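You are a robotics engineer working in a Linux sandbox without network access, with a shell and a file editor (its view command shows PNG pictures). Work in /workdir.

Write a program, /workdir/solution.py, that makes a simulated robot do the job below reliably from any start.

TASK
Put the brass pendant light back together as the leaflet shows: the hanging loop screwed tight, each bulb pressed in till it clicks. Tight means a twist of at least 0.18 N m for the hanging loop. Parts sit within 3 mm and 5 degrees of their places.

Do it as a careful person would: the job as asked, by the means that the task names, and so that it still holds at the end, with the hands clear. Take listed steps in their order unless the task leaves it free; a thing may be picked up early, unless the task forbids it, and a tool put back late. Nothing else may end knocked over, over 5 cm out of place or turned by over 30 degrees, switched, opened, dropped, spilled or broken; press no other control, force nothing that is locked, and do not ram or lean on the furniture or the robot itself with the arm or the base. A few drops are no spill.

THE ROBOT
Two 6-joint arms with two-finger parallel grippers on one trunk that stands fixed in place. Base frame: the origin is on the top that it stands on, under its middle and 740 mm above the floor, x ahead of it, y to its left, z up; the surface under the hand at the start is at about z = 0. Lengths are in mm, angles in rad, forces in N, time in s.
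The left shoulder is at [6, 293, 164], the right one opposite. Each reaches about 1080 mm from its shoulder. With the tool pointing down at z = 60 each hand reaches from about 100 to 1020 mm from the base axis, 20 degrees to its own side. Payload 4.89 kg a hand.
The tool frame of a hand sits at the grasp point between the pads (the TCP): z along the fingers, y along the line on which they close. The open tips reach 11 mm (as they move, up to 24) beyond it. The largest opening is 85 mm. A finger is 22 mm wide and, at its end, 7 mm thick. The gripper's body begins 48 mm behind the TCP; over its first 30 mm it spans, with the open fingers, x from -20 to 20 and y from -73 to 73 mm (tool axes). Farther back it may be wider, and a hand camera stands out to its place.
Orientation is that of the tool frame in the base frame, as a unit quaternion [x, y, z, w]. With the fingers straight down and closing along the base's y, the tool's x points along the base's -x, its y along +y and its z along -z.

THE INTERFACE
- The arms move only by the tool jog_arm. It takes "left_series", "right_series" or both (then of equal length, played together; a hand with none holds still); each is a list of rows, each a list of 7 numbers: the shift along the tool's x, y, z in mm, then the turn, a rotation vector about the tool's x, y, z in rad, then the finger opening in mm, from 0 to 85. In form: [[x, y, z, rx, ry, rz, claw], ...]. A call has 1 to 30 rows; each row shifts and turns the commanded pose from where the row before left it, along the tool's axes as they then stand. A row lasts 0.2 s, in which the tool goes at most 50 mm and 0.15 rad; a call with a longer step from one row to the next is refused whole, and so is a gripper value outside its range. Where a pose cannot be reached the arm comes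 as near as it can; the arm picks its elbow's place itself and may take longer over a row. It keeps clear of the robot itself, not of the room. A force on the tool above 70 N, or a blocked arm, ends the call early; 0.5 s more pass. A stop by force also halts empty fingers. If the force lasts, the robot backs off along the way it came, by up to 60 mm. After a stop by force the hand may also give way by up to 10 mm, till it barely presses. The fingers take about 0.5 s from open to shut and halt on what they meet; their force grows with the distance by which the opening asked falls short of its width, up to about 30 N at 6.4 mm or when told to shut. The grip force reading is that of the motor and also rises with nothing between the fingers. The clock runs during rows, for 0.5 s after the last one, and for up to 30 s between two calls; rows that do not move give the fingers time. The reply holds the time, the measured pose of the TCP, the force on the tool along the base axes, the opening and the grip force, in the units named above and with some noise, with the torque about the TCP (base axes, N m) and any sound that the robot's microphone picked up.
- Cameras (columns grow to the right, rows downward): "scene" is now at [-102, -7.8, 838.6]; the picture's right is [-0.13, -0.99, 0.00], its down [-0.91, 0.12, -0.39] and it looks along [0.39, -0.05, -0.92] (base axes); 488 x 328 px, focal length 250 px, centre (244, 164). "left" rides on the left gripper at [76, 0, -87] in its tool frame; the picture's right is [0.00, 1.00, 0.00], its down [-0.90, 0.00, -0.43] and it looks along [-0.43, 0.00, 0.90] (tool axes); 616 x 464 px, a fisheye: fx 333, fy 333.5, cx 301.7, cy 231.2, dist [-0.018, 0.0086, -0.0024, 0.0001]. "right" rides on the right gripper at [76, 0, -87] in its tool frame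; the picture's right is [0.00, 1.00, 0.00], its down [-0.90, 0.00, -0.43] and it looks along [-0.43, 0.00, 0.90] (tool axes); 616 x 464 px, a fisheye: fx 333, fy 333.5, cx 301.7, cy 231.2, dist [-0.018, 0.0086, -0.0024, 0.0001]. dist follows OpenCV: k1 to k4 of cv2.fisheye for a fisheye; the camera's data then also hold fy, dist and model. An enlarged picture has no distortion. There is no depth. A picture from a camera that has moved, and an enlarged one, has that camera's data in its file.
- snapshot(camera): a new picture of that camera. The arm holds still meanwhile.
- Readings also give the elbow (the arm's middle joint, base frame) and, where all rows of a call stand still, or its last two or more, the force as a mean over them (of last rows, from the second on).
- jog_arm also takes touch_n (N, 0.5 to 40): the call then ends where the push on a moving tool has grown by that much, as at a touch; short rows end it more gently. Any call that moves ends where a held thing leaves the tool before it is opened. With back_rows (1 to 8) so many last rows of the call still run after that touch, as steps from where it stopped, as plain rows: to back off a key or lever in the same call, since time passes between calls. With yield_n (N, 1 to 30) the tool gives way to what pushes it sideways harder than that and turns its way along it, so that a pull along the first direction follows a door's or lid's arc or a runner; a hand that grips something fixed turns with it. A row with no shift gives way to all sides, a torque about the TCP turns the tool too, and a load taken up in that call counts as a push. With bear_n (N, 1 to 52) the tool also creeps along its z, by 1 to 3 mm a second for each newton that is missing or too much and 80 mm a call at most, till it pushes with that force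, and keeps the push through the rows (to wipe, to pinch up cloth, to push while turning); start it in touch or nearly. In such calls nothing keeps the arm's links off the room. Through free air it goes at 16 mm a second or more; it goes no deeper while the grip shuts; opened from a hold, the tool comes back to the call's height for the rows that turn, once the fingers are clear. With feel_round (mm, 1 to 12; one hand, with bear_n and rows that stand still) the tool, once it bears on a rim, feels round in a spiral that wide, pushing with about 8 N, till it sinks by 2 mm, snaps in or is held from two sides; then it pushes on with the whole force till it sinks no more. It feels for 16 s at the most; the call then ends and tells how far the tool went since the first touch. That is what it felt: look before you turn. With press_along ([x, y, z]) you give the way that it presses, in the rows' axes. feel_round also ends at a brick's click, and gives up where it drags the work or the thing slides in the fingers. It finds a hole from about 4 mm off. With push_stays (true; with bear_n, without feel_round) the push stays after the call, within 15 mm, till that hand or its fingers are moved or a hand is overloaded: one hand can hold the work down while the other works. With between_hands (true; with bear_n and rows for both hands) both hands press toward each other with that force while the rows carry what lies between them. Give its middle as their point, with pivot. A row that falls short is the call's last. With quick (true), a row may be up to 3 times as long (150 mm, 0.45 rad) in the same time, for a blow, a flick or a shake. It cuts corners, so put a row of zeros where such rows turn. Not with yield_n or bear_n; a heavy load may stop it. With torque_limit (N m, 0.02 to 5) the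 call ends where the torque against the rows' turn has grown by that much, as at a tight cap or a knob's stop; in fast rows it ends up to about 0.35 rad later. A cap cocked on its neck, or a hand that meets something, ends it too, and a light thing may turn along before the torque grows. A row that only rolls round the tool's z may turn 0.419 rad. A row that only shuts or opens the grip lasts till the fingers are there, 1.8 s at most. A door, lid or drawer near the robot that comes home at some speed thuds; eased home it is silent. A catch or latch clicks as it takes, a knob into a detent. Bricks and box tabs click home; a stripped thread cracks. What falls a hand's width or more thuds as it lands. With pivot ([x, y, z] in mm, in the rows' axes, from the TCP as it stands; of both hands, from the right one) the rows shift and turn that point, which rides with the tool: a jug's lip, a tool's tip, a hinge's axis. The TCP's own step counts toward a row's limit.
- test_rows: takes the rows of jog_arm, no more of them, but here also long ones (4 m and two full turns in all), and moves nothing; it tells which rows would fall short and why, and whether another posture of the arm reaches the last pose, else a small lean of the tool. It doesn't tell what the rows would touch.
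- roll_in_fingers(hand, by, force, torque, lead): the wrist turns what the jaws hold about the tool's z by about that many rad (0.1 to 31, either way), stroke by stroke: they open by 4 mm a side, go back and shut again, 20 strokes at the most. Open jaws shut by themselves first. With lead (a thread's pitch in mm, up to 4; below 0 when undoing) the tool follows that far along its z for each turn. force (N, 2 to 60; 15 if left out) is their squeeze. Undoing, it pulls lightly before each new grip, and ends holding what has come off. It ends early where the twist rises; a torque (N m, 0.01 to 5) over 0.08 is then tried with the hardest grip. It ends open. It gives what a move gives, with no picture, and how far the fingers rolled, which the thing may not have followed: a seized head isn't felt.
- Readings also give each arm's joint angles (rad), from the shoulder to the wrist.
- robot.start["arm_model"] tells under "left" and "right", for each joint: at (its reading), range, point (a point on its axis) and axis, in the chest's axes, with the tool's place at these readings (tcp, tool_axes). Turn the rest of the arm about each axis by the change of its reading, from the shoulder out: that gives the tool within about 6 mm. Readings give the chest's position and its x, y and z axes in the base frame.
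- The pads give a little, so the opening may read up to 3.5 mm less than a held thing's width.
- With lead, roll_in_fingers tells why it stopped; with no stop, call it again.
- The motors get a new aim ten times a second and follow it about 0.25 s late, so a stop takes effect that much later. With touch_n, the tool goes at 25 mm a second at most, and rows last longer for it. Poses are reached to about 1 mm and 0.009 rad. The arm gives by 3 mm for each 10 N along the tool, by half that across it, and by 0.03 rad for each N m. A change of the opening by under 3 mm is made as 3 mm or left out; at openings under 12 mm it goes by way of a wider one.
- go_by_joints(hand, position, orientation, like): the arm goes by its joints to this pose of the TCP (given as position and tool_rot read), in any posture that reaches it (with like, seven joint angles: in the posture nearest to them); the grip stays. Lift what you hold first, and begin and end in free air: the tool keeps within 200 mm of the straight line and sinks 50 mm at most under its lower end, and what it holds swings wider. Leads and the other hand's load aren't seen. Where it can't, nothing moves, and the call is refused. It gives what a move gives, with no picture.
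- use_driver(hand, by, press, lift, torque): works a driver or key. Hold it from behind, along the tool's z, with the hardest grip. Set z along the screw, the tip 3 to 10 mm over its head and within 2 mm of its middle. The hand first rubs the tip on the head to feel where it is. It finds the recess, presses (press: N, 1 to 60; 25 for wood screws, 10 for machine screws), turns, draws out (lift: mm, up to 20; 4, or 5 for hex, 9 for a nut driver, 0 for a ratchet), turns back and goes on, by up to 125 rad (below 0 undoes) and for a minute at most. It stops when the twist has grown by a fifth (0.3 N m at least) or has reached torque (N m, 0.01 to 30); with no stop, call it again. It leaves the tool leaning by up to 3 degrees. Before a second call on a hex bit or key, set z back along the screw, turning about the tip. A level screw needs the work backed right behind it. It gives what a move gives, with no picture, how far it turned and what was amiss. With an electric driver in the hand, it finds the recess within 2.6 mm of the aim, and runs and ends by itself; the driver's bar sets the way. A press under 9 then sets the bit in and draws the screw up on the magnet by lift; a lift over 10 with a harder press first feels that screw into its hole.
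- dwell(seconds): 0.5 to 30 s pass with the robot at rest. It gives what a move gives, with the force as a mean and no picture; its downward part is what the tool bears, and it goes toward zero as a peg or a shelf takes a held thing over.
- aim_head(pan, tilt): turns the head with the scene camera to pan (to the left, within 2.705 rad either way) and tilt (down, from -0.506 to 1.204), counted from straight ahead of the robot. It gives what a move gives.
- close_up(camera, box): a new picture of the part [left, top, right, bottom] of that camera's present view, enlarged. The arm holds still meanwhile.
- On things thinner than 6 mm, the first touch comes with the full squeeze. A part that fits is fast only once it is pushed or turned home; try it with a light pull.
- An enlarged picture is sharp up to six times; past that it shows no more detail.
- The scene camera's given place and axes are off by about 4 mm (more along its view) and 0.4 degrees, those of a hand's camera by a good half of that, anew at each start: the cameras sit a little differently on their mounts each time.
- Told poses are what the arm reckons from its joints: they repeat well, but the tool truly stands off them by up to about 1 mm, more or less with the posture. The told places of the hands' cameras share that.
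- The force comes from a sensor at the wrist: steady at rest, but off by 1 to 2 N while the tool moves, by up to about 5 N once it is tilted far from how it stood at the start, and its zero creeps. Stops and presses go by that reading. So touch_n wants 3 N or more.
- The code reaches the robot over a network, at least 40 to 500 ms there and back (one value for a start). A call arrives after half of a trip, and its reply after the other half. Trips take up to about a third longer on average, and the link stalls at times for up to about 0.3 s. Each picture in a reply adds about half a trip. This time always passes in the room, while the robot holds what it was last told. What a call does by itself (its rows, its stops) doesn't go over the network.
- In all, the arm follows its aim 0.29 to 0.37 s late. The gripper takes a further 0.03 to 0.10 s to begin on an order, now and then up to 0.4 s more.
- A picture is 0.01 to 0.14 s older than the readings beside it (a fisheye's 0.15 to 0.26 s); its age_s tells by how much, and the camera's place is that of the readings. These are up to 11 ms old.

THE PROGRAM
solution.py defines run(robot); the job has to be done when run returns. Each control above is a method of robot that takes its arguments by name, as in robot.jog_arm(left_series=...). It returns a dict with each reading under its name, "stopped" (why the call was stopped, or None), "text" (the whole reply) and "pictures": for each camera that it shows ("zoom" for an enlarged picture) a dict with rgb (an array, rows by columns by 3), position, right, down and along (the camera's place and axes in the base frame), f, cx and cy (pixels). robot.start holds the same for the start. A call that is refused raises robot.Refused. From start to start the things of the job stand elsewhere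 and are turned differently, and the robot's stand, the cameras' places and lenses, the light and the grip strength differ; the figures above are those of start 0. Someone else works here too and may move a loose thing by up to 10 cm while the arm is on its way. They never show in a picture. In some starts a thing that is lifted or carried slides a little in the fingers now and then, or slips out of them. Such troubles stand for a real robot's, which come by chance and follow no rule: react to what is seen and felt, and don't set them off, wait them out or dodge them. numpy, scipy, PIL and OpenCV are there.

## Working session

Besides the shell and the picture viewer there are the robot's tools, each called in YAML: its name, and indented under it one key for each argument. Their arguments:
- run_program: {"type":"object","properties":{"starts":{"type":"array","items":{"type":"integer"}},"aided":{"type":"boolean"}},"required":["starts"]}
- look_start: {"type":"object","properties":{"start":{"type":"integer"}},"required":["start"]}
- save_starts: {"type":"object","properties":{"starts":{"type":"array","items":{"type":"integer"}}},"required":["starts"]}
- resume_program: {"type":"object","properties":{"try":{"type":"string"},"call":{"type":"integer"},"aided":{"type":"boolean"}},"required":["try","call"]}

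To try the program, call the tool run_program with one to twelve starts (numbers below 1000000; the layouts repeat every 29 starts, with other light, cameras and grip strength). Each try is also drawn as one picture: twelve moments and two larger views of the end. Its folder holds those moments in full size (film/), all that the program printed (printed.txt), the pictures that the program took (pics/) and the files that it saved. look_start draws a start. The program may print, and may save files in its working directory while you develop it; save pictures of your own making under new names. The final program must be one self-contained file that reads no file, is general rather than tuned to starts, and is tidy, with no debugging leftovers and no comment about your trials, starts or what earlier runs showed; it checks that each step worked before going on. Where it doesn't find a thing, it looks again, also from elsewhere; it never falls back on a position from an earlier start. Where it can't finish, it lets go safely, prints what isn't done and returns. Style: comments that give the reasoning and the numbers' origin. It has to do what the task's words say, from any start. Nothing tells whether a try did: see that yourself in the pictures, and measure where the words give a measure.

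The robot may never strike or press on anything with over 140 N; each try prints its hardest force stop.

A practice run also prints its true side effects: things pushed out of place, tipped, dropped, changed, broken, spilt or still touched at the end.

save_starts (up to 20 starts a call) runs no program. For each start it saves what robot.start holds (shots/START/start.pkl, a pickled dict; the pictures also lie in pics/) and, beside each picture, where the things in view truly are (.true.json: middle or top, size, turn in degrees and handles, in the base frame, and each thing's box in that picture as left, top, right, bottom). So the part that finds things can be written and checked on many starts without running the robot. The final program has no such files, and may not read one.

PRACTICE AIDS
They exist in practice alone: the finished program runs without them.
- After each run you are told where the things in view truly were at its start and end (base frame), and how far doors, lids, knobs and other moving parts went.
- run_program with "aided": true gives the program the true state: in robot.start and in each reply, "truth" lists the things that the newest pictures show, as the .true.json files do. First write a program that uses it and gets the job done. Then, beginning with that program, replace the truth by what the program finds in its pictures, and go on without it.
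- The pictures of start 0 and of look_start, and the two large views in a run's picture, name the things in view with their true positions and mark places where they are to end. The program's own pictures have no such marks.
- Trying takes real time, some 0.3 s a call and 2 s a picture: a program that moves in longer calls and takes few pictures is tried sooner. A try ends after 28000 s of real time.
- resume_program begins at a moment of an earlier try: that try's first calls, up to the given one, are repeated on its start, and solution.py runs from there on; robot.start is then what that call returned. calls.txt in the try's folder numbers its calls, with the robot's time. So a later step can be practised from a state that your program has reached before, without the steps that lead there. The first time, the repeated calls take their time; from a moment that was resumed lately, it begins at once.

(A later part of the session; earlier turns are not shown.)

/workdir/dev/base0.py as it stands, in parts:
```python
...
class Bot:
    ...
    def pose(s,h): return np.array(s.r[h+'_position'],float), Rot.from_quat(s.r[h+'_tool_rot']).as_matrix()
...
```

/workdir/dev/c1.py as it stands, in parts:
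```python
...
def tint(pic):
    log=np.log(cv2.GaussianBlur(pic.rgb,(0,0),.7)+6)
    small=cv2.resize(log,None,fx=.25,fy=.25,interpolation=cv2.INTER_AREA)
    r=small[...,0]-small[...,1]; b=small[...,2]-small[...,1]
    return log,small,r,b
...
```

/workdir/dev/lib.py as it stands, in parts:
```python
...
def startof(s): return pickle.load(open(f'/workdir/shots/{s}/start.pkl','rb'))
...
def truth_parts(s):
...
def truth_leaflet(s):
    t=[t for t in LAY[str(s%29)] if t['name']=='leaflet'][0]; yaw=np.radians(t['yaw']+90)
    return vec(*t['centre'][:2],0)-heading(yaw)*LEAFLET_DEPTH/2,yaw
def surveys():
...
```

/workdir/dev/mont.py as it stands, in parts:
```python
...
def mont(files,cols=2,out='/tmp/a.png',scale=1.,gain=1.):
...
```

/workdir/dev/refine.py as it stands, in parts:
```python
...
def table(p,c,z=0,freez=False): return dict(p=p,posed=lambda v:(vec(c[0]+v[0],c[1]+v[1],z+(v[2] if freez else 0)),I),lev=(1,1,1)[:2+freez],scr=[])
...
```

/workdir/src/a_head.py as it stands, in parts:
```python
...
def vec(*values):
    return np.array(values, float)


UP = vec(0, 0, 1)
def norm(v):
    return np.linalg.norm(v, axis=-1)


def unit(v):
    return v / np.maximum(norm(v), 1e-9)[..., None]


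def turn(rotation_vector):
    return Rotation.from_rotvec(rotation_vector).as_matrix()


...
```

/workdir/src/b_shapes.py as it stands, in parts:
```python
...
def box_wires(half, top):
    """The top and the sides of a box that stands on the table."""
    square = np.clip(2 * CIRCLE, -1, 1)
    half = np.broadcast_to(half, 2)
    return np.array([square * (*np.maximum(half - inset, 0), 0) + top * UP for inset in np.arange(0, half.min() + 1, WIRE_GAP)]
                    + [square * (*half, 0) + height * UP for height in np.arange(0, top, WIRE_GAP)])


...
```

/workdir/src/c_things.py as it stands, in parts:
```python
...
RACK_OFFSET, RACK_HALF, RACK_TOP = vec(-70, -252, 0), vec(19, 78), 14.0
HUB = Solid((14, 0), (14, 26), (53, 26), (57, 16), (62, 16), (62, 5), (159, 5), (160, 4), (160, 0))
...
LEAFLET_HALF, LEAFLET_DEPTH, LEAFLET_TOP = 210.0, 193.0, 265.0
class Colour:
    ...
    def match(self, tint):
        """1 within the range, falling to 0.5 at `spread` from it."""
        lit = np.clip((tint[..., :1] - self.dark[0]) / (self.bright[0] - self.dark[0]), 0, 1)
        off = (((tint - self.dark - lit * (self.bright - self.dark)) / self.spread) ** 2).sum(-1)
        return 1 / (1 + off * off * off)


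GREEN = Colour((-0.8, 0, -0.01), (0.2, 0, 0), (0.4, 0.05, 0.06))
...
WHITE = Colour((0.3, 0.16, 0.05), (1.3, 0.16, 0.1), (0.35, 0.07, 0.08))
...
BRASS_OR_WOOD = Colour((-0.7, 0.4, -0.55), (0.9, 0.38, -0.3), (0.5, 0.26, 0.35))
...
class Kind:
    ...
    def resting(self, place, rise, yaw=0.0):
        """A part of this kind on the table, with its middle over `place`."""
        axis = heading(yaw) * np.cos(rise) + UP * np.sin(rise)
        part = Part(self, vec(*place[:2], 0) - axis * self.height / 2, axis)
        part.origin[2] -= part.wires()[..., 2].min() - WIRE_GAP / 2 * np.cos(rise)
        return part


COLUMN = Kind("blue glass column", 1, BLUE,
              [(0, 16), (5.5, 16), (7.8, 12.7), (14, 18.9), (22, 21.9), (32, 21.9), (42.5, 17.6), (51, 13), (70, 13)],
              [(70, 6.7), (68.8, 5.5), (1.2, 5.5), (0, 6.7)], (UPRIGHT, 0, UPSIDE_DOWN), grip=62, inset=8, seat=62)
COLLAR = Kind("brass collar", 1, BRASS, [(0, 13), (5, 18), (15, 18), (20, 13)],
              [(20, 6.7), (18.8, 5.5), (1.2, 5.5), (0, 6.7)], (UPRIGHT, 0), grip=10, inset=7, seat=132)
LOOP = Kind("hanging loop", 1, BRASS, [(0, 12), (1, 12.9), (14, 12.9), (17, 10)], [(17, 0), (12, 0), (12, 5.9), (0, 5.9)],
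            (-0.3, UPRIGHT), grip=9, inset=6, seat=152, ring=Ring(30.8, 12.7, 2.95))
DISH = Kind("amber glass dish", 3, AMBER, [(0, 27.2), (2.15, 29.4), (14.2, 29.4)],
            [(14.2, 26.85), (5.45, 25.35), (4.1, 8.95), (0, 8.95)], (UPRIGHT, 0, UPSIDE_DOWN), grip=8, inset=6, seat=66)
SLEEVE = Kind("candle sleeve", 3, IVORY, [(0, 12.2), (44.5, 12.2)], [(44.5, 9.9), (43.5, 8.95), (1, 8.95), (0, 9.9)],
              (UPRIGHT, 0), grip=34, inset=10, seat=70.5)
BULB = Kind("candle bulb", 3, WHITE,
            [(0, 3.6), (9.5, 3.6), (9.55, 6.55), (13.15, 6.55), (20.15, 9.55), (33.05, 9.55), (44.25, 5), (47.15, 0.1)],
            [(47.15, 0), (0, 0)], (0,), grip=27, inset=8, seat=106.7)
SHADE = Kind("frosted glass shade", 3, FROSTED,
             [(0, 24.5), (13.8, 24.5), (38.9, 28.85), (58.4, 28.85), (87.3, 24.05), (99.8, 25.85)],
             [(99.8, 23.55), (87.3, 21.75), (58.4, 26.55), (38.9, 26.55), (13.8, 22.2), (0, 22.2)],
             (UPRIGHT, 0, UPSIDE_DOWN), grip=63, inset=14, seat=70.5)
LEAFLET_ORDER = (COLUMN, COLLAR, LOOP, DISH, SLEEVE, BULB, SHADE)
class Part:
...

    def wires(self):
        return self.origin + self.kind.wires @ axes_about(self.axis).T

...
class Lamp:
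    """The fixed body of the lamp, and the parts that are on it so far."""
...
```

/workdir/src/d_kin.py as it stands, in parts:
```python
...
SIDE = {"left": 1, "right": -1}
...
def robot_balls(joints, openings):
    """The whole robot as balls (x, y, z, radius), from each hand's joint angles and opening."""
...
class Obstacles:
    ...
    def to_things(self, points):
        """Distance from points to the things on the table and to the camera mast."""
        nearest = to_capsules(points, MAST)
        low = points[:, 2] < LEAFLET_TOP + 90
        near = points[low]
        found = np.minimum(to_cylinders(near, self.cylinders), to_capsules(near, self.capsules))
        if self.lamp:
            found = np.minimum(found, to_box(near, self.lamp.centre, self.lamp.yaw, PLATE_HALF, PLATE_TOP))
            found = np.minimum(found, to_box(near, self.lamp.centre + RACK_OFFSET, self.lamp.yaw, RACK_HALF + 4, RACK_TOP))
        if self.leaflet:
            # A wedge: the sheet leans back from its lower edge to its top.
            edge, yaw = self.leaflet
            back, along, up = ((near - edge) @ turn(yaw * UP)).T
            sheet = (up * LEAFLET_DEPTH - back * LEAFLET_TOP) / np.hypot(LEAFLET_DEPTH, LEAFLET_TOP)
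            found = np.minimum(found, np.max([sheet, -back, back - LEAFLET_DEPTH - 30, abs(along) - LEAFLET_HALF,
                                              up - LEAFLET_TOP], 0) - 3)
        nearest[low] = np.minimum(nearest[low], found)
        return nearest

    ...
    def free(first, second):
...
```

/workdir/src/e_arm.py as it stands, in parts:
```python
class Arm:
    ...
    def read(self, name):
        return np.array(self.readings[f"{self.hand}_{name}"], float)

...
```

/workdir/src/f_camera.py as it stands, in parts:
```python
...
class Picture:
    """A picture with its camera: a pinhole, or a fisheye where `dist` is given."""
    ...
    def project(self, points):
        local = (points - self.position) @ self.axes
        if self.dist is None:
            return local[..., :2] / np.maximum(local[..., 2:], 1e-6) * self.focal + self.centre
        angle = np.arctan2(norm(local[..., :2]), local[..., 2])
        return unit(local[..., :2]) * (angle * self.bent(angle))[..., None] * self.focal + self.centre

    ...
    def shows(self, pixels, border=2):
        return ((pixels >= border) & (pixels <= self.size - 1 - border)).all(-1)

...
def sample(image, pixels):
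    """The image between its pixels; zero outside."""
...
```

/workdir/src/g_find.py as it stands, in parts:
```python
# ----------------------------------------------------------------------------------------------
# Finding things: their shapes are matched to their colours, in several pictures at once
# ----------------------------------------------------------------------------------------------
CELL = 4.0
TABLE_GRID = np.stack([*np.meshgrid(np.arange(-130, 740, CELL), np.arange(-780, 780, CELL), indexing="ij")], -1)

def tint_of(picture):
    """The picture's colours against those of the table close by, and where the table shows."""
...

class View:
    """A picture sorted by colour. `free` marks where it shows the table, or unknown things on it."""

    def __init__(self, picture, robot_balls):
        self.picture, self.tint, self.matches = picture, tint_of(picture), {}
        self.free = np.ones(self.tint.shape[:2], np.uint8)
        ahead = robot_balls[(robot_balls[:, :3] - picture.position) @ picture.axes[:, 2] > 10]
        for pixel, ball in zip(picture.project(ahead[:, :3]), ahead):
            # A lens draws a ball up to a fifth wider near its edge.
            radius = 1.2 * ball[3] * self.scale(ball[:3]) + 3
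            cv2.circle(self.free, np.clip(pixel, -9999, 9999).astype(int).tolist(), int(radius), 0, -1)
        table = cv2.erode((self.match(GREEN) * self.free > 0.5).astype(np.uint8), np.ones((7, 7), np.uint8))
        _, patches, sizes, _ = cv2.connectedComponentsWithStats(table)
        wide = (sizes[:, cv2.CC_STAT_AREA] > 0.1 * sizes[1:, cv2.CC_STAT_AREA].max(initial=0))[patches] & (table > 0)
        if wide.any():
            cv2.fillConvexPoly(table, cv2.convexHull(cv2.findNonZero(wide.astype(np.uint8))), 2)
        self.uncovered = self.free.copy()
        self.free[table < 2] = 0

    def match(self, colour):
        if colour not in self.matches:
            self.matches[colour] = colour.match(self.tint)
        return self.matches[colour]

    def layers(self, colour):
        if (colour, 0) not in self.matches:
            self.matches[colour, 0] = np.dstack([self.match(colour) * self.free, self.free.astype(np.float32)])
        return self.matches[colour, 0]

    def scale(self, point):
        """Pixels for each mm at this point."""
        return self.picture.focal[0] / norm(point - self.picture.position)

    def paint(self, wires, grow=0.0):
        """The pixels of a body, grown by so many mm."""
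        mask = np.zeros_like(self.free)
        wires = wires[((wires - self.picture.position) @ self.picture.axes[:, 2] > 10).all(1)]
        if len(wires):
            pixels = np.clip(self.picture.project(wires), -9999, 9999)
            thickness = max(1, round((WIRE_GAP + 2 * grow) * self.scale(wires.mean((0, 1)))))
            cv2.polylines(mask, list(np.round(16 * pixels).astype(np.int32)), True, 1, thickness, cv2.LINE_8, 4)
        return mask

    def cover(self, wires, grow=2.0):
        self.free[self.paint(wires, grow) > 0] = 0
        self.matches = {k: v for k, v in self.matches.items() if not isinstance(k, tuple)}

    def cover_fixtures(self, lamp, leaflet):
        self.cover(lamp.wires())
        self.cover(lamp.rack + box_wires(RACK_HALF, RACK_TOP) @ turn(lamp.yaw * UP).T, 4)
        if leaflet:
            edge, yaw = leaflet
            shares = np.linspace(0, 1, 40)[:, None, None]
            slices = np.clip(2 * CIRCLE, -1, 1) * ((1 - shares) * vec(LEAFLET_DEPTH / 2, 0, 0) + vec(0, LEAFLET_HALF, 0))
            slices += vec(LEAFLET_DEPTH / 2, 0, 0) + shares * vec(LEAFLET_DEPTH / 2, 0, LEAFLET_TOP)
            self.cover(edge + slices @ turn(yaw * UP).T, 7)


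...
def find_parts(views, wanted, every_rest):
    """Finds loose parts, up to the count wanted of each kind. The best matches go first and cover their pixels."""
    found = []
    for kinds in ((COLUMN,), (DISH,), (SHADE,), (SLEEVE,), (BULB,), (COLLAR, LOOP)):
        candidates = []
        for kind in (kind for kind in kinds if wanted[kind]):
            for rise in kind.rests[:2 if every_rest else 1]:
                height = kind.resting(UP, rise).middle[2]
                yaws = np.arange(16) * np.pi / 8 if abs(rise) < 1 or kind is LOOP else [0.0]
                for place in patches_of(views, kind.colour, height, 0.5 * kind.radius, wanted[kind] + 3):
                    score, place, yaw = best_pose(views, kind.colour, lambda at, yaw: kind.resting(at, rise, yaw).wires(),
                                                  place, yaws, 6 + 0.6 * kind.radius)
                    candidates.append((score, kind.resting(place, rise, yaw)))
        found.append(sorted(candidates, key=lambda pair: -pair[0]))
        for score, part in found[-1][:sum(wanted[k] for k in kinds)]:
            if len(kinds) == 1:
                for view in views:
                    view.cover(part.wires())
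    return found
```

View /tmp/a.png

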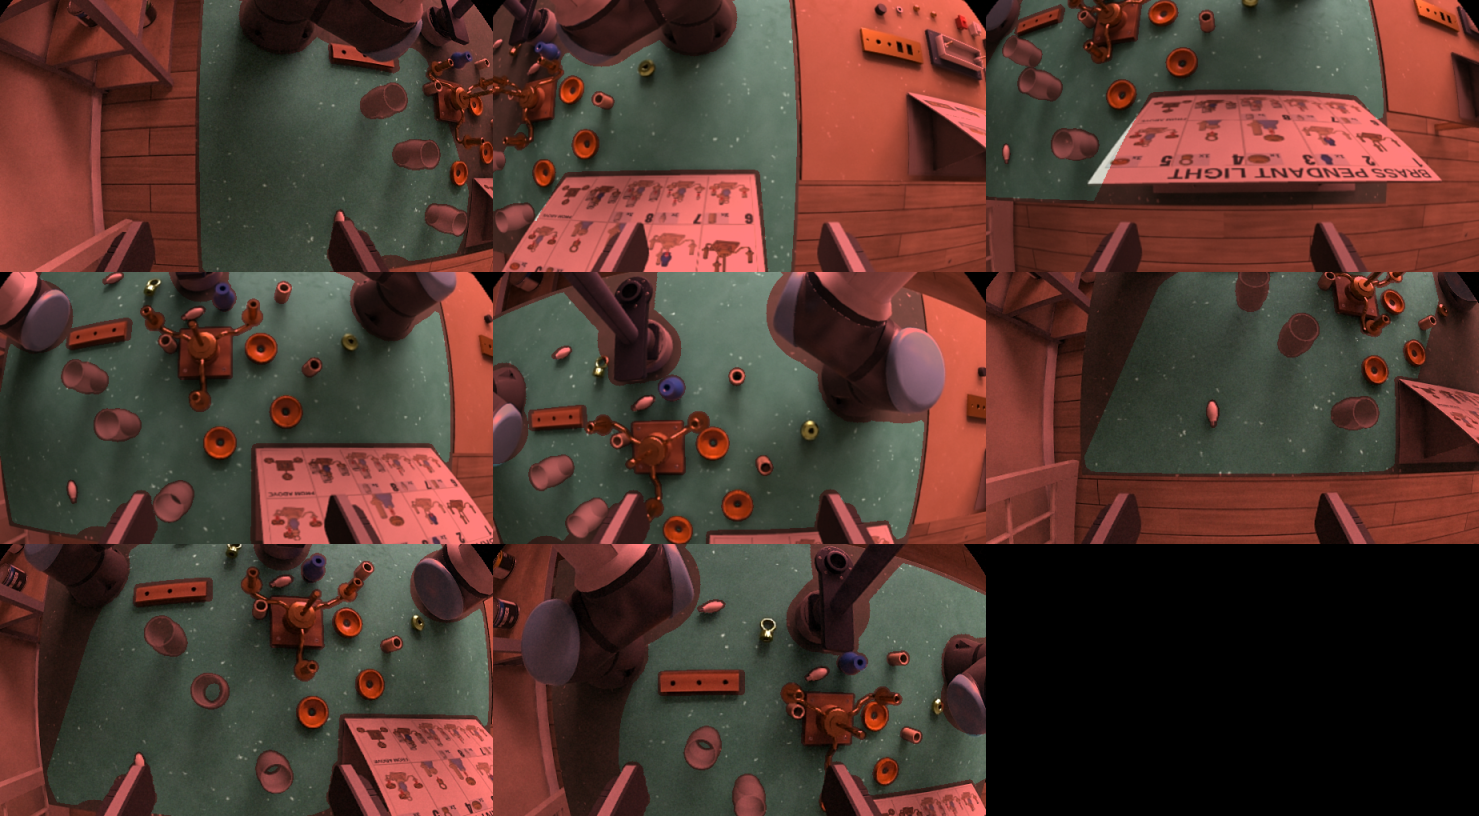

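```bash
cd /workdir; python3 - <<'E'
p='/workdir/src/g_find.py'; s=open(p).read()
a=s.index('class View:')
s=s[:a]+'''class View:
    """A picture sorted by colour. `free` marks where it shows the table, or unknown things on it."""

    def __init__(self, picture, robot):
        self.picture, self.tint = picture, tint_of(picture)
        self.free, self.matches = np.ones(self.tint.shape[:2], np.uint8), {}
        self.cover_balls(robot)

    def layers(self, colour):
        """For each pixel: whether it is free and has this colour, and whether it is free."""
        if colour not in self.matches:
            self.matches[colour] = colour.match(self.tint)
        return np.dstack([self.matches[colour] * self.free, self.free.astype(np.float32)])

    def scale(self, point):
        """Pixels for each mm at this point."""
        return self.picture.focal[0] / norm(point - self.picture.position)

    def paint(self, wires, grow=0.0):
        """The pixels of a body, grown by so many mm."""
        mask = np.zeros_like(self.free)
        wires = wires[((wires - self.picture.position) @ self.picture.axes[:, 2] > 10).all(1)]
        if len(wires):
            pixels = np.clip(self.picture.project(wires), -9999, 9999)
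            thickness = max(1, round((WIRE_GAP + 2 * grow) * self.scale(wires.mean((0, 1)))))
            cv2.polylines(mask, list(np.round(16 * pixels).astype(np.int32)), True, 1, thickness, cv2.LINE_8, 4)
        return mask

    def cover(self, wires, grow=2.0):
        self.free[self.paint(wires, grow) > 0] = 0

    def cover_balls(self, balls):
        balls = balls[(balls[:, :3] - self.picture.position) @ self.picture.axes[:, 2] > 10]
        # The fisheye draws a ball up to a fifth wider near its edge.
        for pixel, radius in zip(self.picture.project(balls[:, :3]), 1.2 * balls[:, 3] * self.scale(balls[:, :3]) + 3):
            cv2.circle(self.free, np.clip(pixel, -9999, 9999).astype(int).tolist(), int(radius), 0, -1)

    def cover_floor(self, table):
        rows, columns = np.indices(np.array(self.free.shape) // 4) * 4 + 1.5
        rays = self.picture.rays(np.dstack([columns, rows]))
        places = self.picture.position[:2] - self.picture.position[2] * rays[..., :2] / np.minimum(rays[..., 2:], -1e-3)
        inside = ((places > table[0]) & (places < table[1])).all(-1).astype(np.uint8)
        self.free *= cv2.resize(inside, self.free.shape[::-1], interpolation=cv2.INTER_NEAREST)


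def colour_map(views, colour, height, blur):
    """Over the table's grid: how much of what the views show at this height has the colour."""
    places = TABLE_GRID + height * UP
    total = sum(sample(view.layers(colour), view.picture.project(places)) for view in views)
    total = cv2.GaussianBlur(total, (0, 0), blur / CELL)
    return total[..., 0] / (total[..., 1] + 0.3)


def patches_of(views, colour, height, blur, count):
    """The places on the table where most of a colour shows at this height, the strongest first."""
    share = colour_map(views, colour, height, blur)
    peaks = (share >= cv2.dilate(share, np.ones((5, 5), np.uint8))) & (share > 0.12)
    return TABLE_GRID[peaks][np.argsort(-share[peaks])[:count]]


def shape_scores(layers, wires, shifts):
    """For each shift of a body: the share of its pixels that have the colour, less that of a band round it.

    layers: pairs of a view and its layers for that colour. Also returns how much of the body is in
    sight, 1 being about 600 pixels; with too little the score is drawn toward 0.
    """
    middle, sums = wires.mean((0, 1)), np.zeros((2, len(shifts), 2))
    for view, layer in layers:
        centre, scale = view.picture.project(middle), view.scale(middle)
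        if not view.picture.shows(centre, -25 * scale):
            continue
        body = view.paint(wires)
        inner, outer = (cv2.dilate(body, np.ones((2 * reach + 1,) * 2, np.uint8)) for reach in (1, int(2.5 + 3 * scale)))
        moves = view.picture.project(middle + shifts) - centre
        for total, mask in zip(sums, (body, outer - inner)):
            if mask.any():
                pixels = cv2.findNonZero(mask)[:, 0]
                some = pixels[np.linspace(0, len(pixels) - 1, 150).astype(int)]
                total += sample(layer, some + moves[:, None]).mean(1) * np.sqrt(len(pixels)) / 25
    inside, outside = sums[..., 0] / (sums[..., 1] + 0.2)
    return inside - outside, sums[0, :, 1]


def square(reach, step):
    steps = np.arange(-reach, reach + step / 2, step)
    return np.array([(x, y, 0) for x in steps for y in steps])


def best_pose(views, colour, wires_at, place, yaws, reach):
    """Searches round `place` and over the yaws for a body's best match. Returns (score, place, yaw)."""
    layers = [(view, view.layers(colour)) for view in views]
    step, yaw_step = reach / 4, yaws[1] - yaws[0] if len(yaws) > 1 else 0
    while True:
        shifts = square(4 * step, step)
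        scores = np.array([shape_scores(layers, wires_at(place, yaw), shifts)[0] for yaw in yaws])
        which, where = np.unravel_index(scores.argmax(), scores.shape)
        place, yaw = place + shifts[where], yaws[which]
        if step < 1 or scores.max() < 0.15:
            return scores.max(), place, yaw
        step, yaw_step = step / 2.6, yaw_step / 2.6
        yaws = yaw + yaw_step * np.arange(-2, 3) if yaw_step else yaws


def find_table(views):
    """The table's lowest and highest x and y."""
    green = colour_map(views, GREEN, 0, 3) > 0.4
    rows, columns = (np.flatnonzero(green.sum(axis) > 40)[[0, -1]] for axis in (1, 0))
    return TABLE_GRID[rows, columns, :2]


def find_lamp(views):
    """The lamp, or None. Its arms repeat every third of a turn and its plate every quarter."""
    found = []
    for place in patches_of(views, BRASS_OR_WOOD, 30, 28, 2):
        _, place, yaw = best_pose(views, BRASS_OR_WOOD, lambda at, yaw: Lamp(at, yaw).wires(), place, np.arange(-6, 6) * np.pi / 18, 20)
        found += [best_pose(views, BRASS_OR_WOOD, lambda at, yaw: Lamp(at, yaw).wires(), place, [yaw + third * 2 * np.pi / 3], 3)
                  for third in range(3)]
    score, place, yaw = max(found, key=lambda pose: pose[0], default=(0, None, None))
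    return Lamp(place, yaw) if score > 0.45 else None


def find_leaflet(views):
    """The leaflet, or None: a sheet that is white just inside its lower and side edges, and not outside."""
    slope, layers = unit(vec(LEAFLET_DEPTH, 0, LEAFLET_TOP)), [view.layers(WHITE) for view in views]

    def marks(inset):
        low = [max(inset, 0) * slope + vec(min(inset, 0), y, 0) for y in np.linspace(-190, 190, 16)]
        return low + [up * slope + vec(0, side * (LEAFLET_HALF - inset), 0) for side in (-1, 1) for up in range(20, 170, 20)]

    def score(edges, yaw, inset):
        points = edges[:, None, None] + np.array([marks(inset), marks(-inset)]) @ turn(yaw * UP).T
        total = sum(sample(layer, view.picture.project(points)).sum(2) for view, layer in zip(views, layers))
        return (total[..., 0] / (total[..., 1] + 10)) @ vec(1, -1)

    edges, yaws, inset = TABLE_GRID[90::6, ::6].reshape(-1, 3), np.arange(-3, 4) * 0.12, 20
    for _ in range(4):
        scores = np.array([score(edges, yaw, inset) for yaw in yaws])
        which, where = np.unravel_index(scores.argmax(), scores.shape)
        edge, yaw = edges[where], yaws[which]
        edges, yaws, inset = edge + square(1.5 * inset, inset / 3), yaw + (yaws - yaws[3]) / 2.5, max(inset / 2, 4)
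    return Leaflet(edge, yaw) if scores.max() > 0.3 else None


def coloured_wires(part):
    """A part's wires, without the bulb's metal cap, which takes the colour of what it mirrors."""
    wires = part.wires()
    return wires[part.kind.wires[:, 0, 2] > 11] if part.kind is BULB else wires


def match_part(views, kind, place, rise, yaws, reach):
    """The best match of a part that rests in this way near `place`: (score, part)."""
    if abs(rise) > 1 and kind is not LOOP:
        yaws = [0.0]
    score, place, yaw = best_pose(views, kind.colour, lambda at, yaw: coloured_wires(kind.resting(at, rise, yaw)), place, yaws, reach)
    return score, kind.resting(place, rise, yaw)


def score_of(views, part):
    """A part's score where it is thought to be, and how much of it would be in sight there."""
    scores, sight = shape_scores([(view, view.layers(part.kind.colour)) for view in views], coloured_wires(part), square(3, 1.5))
    return scores.max(), sight.min()


def find_parts(views, known, counts, any_rest):
    """Brings the list of loose parts up to date from these views; their pixels get covered.

    known:    the parts as last seen. They are kept unless their place is in sight and empty.
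    counts:   how many of each kind lie on the table
    any_rest: whether things may have fallen and rest in other ways than the usual one
    """
    seen, unseen = [], []

    def accept(part):
        seen.append(part)
        for view in views:
            view.cover(part.wires())

    # Tall things go first, as they hide others.
    for part in sorted(known, key=lambda part: -part.middle[2]):
        score, sight = score_of(views, part)
        if score > 0.42:
            accept(part)
        elif sight < 0.6 or score > 0.25:
            unseen.append(part)
            for view in views:
                view.cover(part.wires())
    for kinds in ((COLUMN,), (DISH,), (SHADE,), (SLEEVE,), (BULB,), (COLLAR, LOOP)):
        def wanted(kind):
            return counts[kind] - sum(part.kind is kind for part in seen)

        candidates = [match_part(views, kind, place, rise, np.arange(16) * np.pi / 8, 6 + 0.6 * kind.radius)
                      for kind in kinds if wanted(kind)
                      for rise in (kind.rests if any_rest else kind.rests[:1])
                      for place in patches_of(views, kind.colour, kind.resting(UP, rise).middle[2], kind.radius / 2, wanted(kind) + 3)]
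        for score, part in sorted(candidates, key=lambda pair: -pair[0]):
            if wanted(part.kind) and score > 0.42 and score_of(views, part)[0] > 0.42:
                accept(part)
                part.score = score
                # With one too many, it is the nearest of those out of sight that has been moved here.
                alike = [other for other in unseen if other.kind is part.kind]
                if len(alike) > wanted(part.kind):
                    unseen.remove(min(alike, key=lambda other: norm(other.middle - part.middle)))
    return seen + unseen
'''
s=s.replace('''TABLE_GRID = np.stack([*np.meshgrid(np.arange(-130, 740, CELL), np.arange(-780, 780, CELL), indexing="ij")], -1)''','''TABLE_GRID = np.stack(np.meshgrid(np.arange(-220, 800, CELL), np.arange(-820, 820, CELL), [0.0], indexing="ij"), -1)[:, :, 0]''')
open(p,'w').write(s)
p='/workdir/src/c_things.py'; s=open(p).read()
s=s.replace('''    def wires(self):
        wires = [self.centre + HUB''','''    def rack_wires(self):
        return self.rack + box_wires(RACK_HALF, RACK_TOP) @ turn(self.yaw * UP).T

    def wires(self):
        wires = [self.centre + HUB''')
s=s.rstrip()+'''


class Leaflet:
    """The leaflet on its stand, a wedge: `edge` is the middle of its lower edge, from where it leans back along `yaw`."""

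    def __init__(self, edge, yaw):
        self.edge, self.axes = edge, turn(yaw * UP)

    def distance(self, points):
        back, along, up = ((points - self.edge) @ self.axes).T
        sheet = (up * LEAFLET_DEPTH - back * LEAFLET_TOP) / np.hypot(LEAFLET_DEPTH, LEAFLET_TOP)
        return np.max([sheet, -back, back - LEAFLET_DEPTH - 30, abs(along) - LEAFLET_HALF, up - LEAFLET_TOP], 0) - 3

    def balls(self):
        """Small balls along the sheet's edges, large ones within."""
        points = np.array([(back, along, up * back / LEAFLET_DEPTH) for back in np.linspace(0, LEAFLET_DEPTH, 34)
                           for along in np.linspace(-LEAFLET_HALF, LEAFLET_HALF, 43)
                           for up in ((LEAFLET_TOP,) if abs(along) < LEAFLET_HALF else np.linspace(0, LEAFLET_TOP, 20))])
        return np.c_[self.edge + points @ self.axes.T, np.full(len(points), 8.0)]


'''
s=s.replace('''        """Small balls along the sheet's edges, large ones within."""''','''        """Balls that cover the sheet and the wedge's two ends."""''')
open(p,'w').write(s)
p='/workdir/src/d_kin.py'; s=open(p).read()
a=s.index("            # A wedge: the sheet"); b=s.index("        nearest[low] =")
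s=s[:a]+"            found = np.minimum(found, self.leaflet.distance(near))\n"+s[b:]
s=s.replace("self.lamp.centre + RACK_OFFSET","self.lamp.rack")
open(p,'w').write(s)
E
cat > dev/c2.py <<'E'
import sys; sys.path.insert(0,'/workdir/dev')
from lib import *
def mkviews(v):
    return [View(pic,robot_balls({g:np.delete(r[g+'_joint angles'],2) for g in SIDE},{g:85 for g in SIDE})) for h,r,pic in v]
def show(views,col=None):
    ims=[]
    for w in views:
        im=np.clip(w.picture.rgb[:,:,::-1]*1.3,0,255); im[w.free==0]*=vec(.5,.5,1)
        if col: im=im*.5+w.layers(col)[...,:1]*128
        ims.append(im[:340].astype(np.uint8))
    mont(ims,3,scale=.8)
if __name__=='__main__':
  for s,v in surveys():
    if sys.argv[1:] and str(s) not in sys.argv[1:]: continue
    t=time.time(); views=mkviews(v); table=find_table(views); lf=find_leaflet(views); T=truth_leaflet(s)
    for w in views: w.cover_floor(table); w.cover_balls(lf.balls())
    lamp=find_lamp(views)
    print('start',s,'lamp',lamp.centre[:2],round(lamp.yaw,3),'table',(table-lamp.centre[:2]).ravel().round(),'leaflet err',(lf.edge-T[0])[:2].round(),round(np.arctan2(lf.axes[1,0],lf.axes[0,0])-T[1],3))
    for w in views: w.cover(lamp.wires()); w.cover(lamp.rack_wires(),4)
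    F=find_parts(views,[],{k:k.count for k in LEAFLET_ORDER},False); TP=truth_parts(s); o=[]
    for p in F:
        q=min(TP,key=lambda q:norm(q.middle-p.middle)+20*(q.kind is not p.kind)); d=norm((q.middle-p.middle)[:2]); a=np.arccos(min(1,p.axis@q.axis))
        if p.score<.6 or d>3 or a>.15 or q.kind is not p.kind: o.append(f"{p.kind.name[-6:]} {p.score:.2f} d{d:.1f} a{a:.2f}")
    print('    ',len(F),o,round(time.time()-t),flush=True)
  show(views)
E
(python3 dev/c2.py 0 1 2 3 4 5 6 7 > /tmp/o1 2>&1 & python3 dev/c2.py 8 9 10 12 13 14 15 30 > /tmp/o2 2>&1; wait); cat /tmp/o1 /tmp/o2
```

```text
start 0 lamp [248. -81.] 0.0 table [-384. -603.  404.  609.] leaflet err [-1.  2.] 0.006
     15 ['e bulb 0.87 d6.7 a3.12', 'e bulb 0.79 d3.7 a3.13', 'collar 0.60 d0.7 a0.00'] 11
start 1 lamp [197.92 -29.92] 0.0 table [-386. -606.  402.  606.] leaflet err [-3. -0.] -0.008
     15 ['sleeve 0.51 d3.3 a0.00', 'e bulb 0.85 d4.7 a0.01', 'e bulb 0.72 d3.8 a0.04', 'e bulb 0.68 d7.1 a3.13'] 11
start 2 lamp [ 297.92 -129.92] 0.0 table [-386. -606.  402.  606.] leaflet err [-3.  3.] 0.0
     15 ['column 0.86 d3.0 a0.00', 'sleeve 0.80 d3.2 a0.00', 'e bulb 0.83 d6.1 a3.14', 'e bulb 0.79 d4.1 a0.09'] 12
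start 3 lamp [298.08  69.18] 0.0 table [-386. -605.  406.  607.] leaflet err [-2.  1.] -0.01
     15 ['e bulb 0.79 d4.4 a0.06', 'e bulb 0.77 d3.9 a0.06'] 11
start 4 lamp [ 297.92 -129.92] 0.0 table [-386. -602.  402.  606.] leaflet err [-1. -4.] -0.003
     15 ['column 0.78 d3.6 a0.00', 'e bulb 0.83 d3.7 a0.12', 'e bulb 0.81 d4.0 a0.09', 'e bulb 0.77 d9.4 a3.09'] 12
start 5 lamp [250.08 -79.08] 0.0 table [-386. -605.  406.  607.] leaflet err [-1. -0.] 0.008
     15 ['e bulb 0.85 d5.0 a3.12', 'e bulb 0.81 d5.3 a3.13', 'e bulb 0.81 d4.4 a3.07'] 12
start 6 lamp [ 298.08 -129.  ] 0.0 table [-386. -603.  402.  605.] leaflet err [-2. -2.] -0.008
     15 ['column 0.83 d3.0 a0.00', 'e bulb 0.86 d4.8 a0.04', 'e bulb 0.82 d4.1 a3.02', 'e bulb 0.80 d3.6 a0.11'] 12
start 7 lamp [297.92  19.  ] 0.0 table [-386. -603.  406.  605.] leaflet err [-3.  2.] -0.009
     15 [' shade 0.72 d3.2 a0.00', 'sleeve 0.77 d3.1 a0.00', 'e bulb 0.87 d9.4 a3.06', 'e bulb 0.78 d7.5 a3.08', 'e bulb 0.66 d3.0 a3.12'] 13
start 8 lamp [298.08  70.08] 0.0 table [-386. -602.  406.  606.] leaflet err [-3.  2.] 0.0
     15 ['column 0.84 d3.3 a0.00', 'sleeve 0.84 d4.0 a0.00', 'e bulb 0.86 d6.6 a3.08', 'e bulb 0.85 d3.0 a0.05', 'e bulb 0.80 d7.5 a3.14'] 14
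start 9 lamp [300.   -31.08] 0.0 table [-384. -605.  404.  607.] leaflet err [-1. -1.] 0.006
     15 ['sleeve 0.56 d2.7 a0.00', 'e bulb 0.88 d6.2 a3.11', 'e bulb 0.87 d4.9 a3.13', 'e bulb 0.87 d7.9 a3.14'] 13
start 10 lamp [301. -29.] 0.0 table [-385. -607.  403.  609.] leaflet err [-2.  2.] 0.0
     15 ['e bulb 0.88 d8.9 a3.07', 'e bulb 0.86 d6.3 a3.14', 'e bulb 0.78 d8.7 a3.11', 'g loop 0.59 d1.3 a0.02'] 15
start 12 lamp [300.    69.08] 0.0 table [-384. -605.  404.  607.] leaflet err [-1.  6.] 0.0
     15 ['e bulb 0.83 d5.9 a3.10', 'e bulb 0.81 d4.1 a0.02'] 13
start 13 lamp [200.  19.] 0.0 table [-384. -603.  404.  609.] leaflet err [-0. -0.] 0.008
     15 ['e bulb 0.87 d6.1 a3.12', 'e bulb 0.81 d7.9 a3.14', 'e bulb 0.76 d8.4 a3.08'] 12
start 14 lamp [300.  71.] 0.0 table [-388. -603.  404.  605.] leaflet err [0. 4.] 0.016
     15 [' shade 0.67 d3.3 a0.00', 'e bulb 0.85 d7.8 a3.13', 'e bulb 0.83 d6.9 a3.12', 'e bulb 0.79 d6.9 a3.14'] 13
start 15 lamp [300.   -31.08] 0.0 table [-388. -601.  404.  607.] leaflet err [-0. -1.] -0.012
     15 ['e bulb 0.84 d8.1 a3.07', 'e bulb 0.83 d7.0 a3.11', 'e bulb 0.80 d4.2 a0.13'] 14
start 30 lamp [199.56 -31.08] 0.0 table [-384. -605.  404.  607.] leaflet err [-1. -0.] -0.008
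     15 ['e bulb 0.78 d8.5 a3.04', 'e bulb 0.71 d3.6 a0.04', 'collar 0.76 d3.4 a0.00'] 13
```

```bash
cd /workdir; cat > dev/c3.py <<'E'
from c2 import *
ims=[]
for s,v in surveys():
    if s not in (4,8,10,13): continue
    views=mkviews(v)
    for p in truth_parts(s):
        if p.kind is not BULB: continue
        w=min((w for w in views if w.picture.shows(w.picture.project(p.middle),20) and w.free[tuple(w.picture.project(p.middle)[::-1].astype(int))]),key=lambda w:norm(w.picture.position-p.middle))
        uu,vv=np.meshgrid(np.arange(-12,60,.5),np.arange(-18,18,.5)); m=w.picture.project(p.origin+uu[...,None]*p.axis+vv[...,None]*np.cross(UP,p.axis))
        a=np.clip(sample(w.picture.rgb,m)[...,::-1]*1.3,0,255); t=sample(w.tint,m); b=np.dstack([sample(WHITE.match(w.tint),m)*255]*3); c=np.dstack([255-sample(GREEN.match(w.tint),m)*255]*3)
        im=np.vstack([a,b,c]).astype(np.uint8); im[:,24,2]=255; im[:,118,2]=255; ims.append(im)
mont(ims,6,scale=1.3)
E
cd dev; python3 c3.py
```

```text
(no output)
```

View /tmp/a.png

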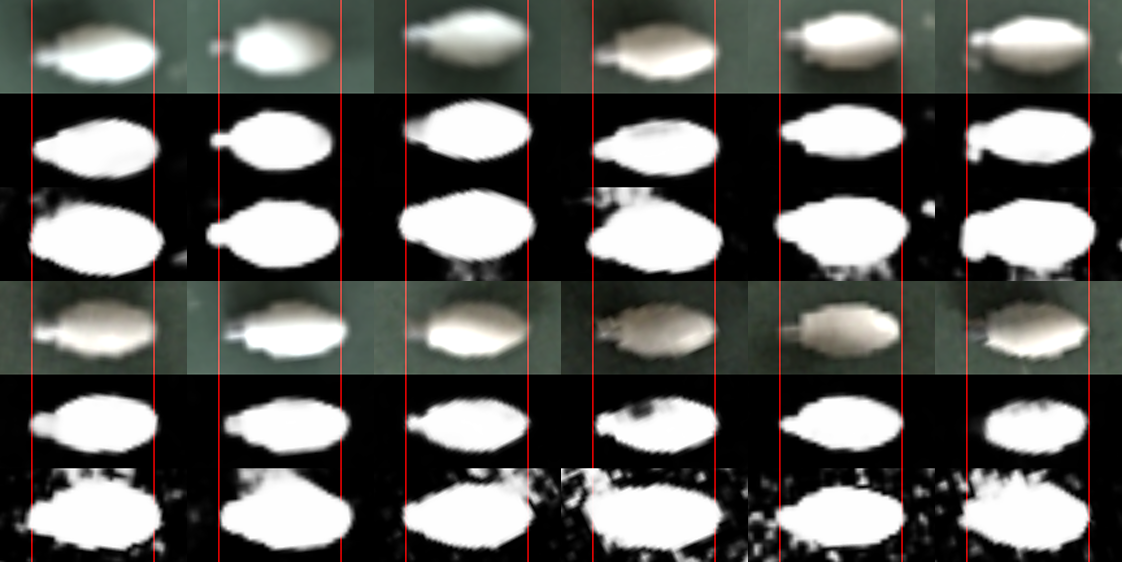

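```bash
cd /workdir; python3 - <<'E'
p='/workdir/src/g_find.py'; s=open(p).read()
a=s.index('def coloured_wires'); b=s.index('def match_part')
s=s[:a]+s[b:]
s=s.replace("coloured_wires(kind.resting(at, rise, yaw))","kind.resting(at, rise, yaw).wires()").replace("coloured_wires(part)","part.wires()")
open(p,'w').write(s)
E
sed -i 's/d>3 or a>.15/d>4.5 or a>.15/' dev/c2.py
(python3 dev/c2.py 0 1 2 3 4 5 6 7 > /tmp/o1 2>&1 & python3 dev/c2.py 8 9 10 12 13 14 15 30 > /tmp/o2 2>&1; wait); cat /tmp/o1 /tmp/o2 | grep -v ^start | tr '\n' ' '
cat > dev/c4.py <<'E'
from c2 import *
out={}
for s in range(29):
    st=startof(s); r=st; J={g:np.delete(r[g+'_joint angles'],2) for g in SIDE}
    views=[View(Picture(st['pictures'][c]),robot_balls(J,{g:85 for g in SIDE})) for c in ('left','right','scene')]
    e,y=truth_leaflet(s); lf=Leaflet(e,y)
    for w in views: w.cover_balls(lf.balls()); w.cover_floor([(-100,-600),(600,600)])
    P=patches_of(views,BRASS_OR_WOOD,30,28,2); b=max((best_pose(views,BRASS_OR_WOOD,lambda at,yaw:Lamp(at,yaw).wires(),p,[0.],24) for p in P),key=lambda t:t[0])
    out[s]=[float(np.round(b[1][0]/50)*50),float(np.round((b[1][1]-20)/50)*50+20)]; print(s,round(b[0],2),b[1][:2].round(),end='; ')
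json.dump(out,open('/workdir/lamps.json','w'))
E
cd dev; python3 c4.py
```

```text
     15 ['collar 0.60 d0.7 a0.00'] 12      15 ['sleeve 0.51 d3.3 a0.00', 'e bulb 0.65 d5.0 a0.04'] 10      15 [] 12      15 [] 11      15 [] 13      15 [] 13      15 ['e bulb 0.82 d5.4 a0.06'] 12      15 [] 13      15 [] 14      15 ['sleeve 0.56 d2.7 a0.00'] 12      15 ['g loop 0.59 d1.3 a0.02'] 12      15 [] 13      15 [] 13      15 [] 13      15 [] 12      15 ['e bulb 0.76 d5.1 a0.04'] 13 0 0.72 [248. -83.]; 1 0.63 [206. -30.]; 2 0.65 [ 295. -130.]; 3 0.73 [298.  70.]; 4 0.68 [ 300. -132.]; 5 0.65 [248. -72.]; 6 0.73 [ 297. -129.]; 7 0.72 [299.  20.]; 8 0.78 [296.  70.]; 9 0.75 [300. -30.]; 10 0.7 [300. -31.]; 11 0.61 [ 297. -133.]; 12 0.79 [299.  72.]; 13 0.62 [204.  24.]; 14 0.63 [304.  73.]; 15 0.74 [299. -28.]; 16 0.78 [306. 124.]; 17 0.72 [ 300. -126.]; 18 0.68 [ 303. -132.]; 19 0.7 [ 302. -128.]; 20 0.69 [246. -28.]; 21 0.59 [297. 118.]; 22 0.73 [300. -31.]; 23 0.59 [306.  30.]; 24 0.79 [298.  68.]; 25 0.73 [297. -31.]; 26 0.67 [252. -80.]; 27 0.67 [302.  20.]; 28 0.65 [308.  68.]; 
```

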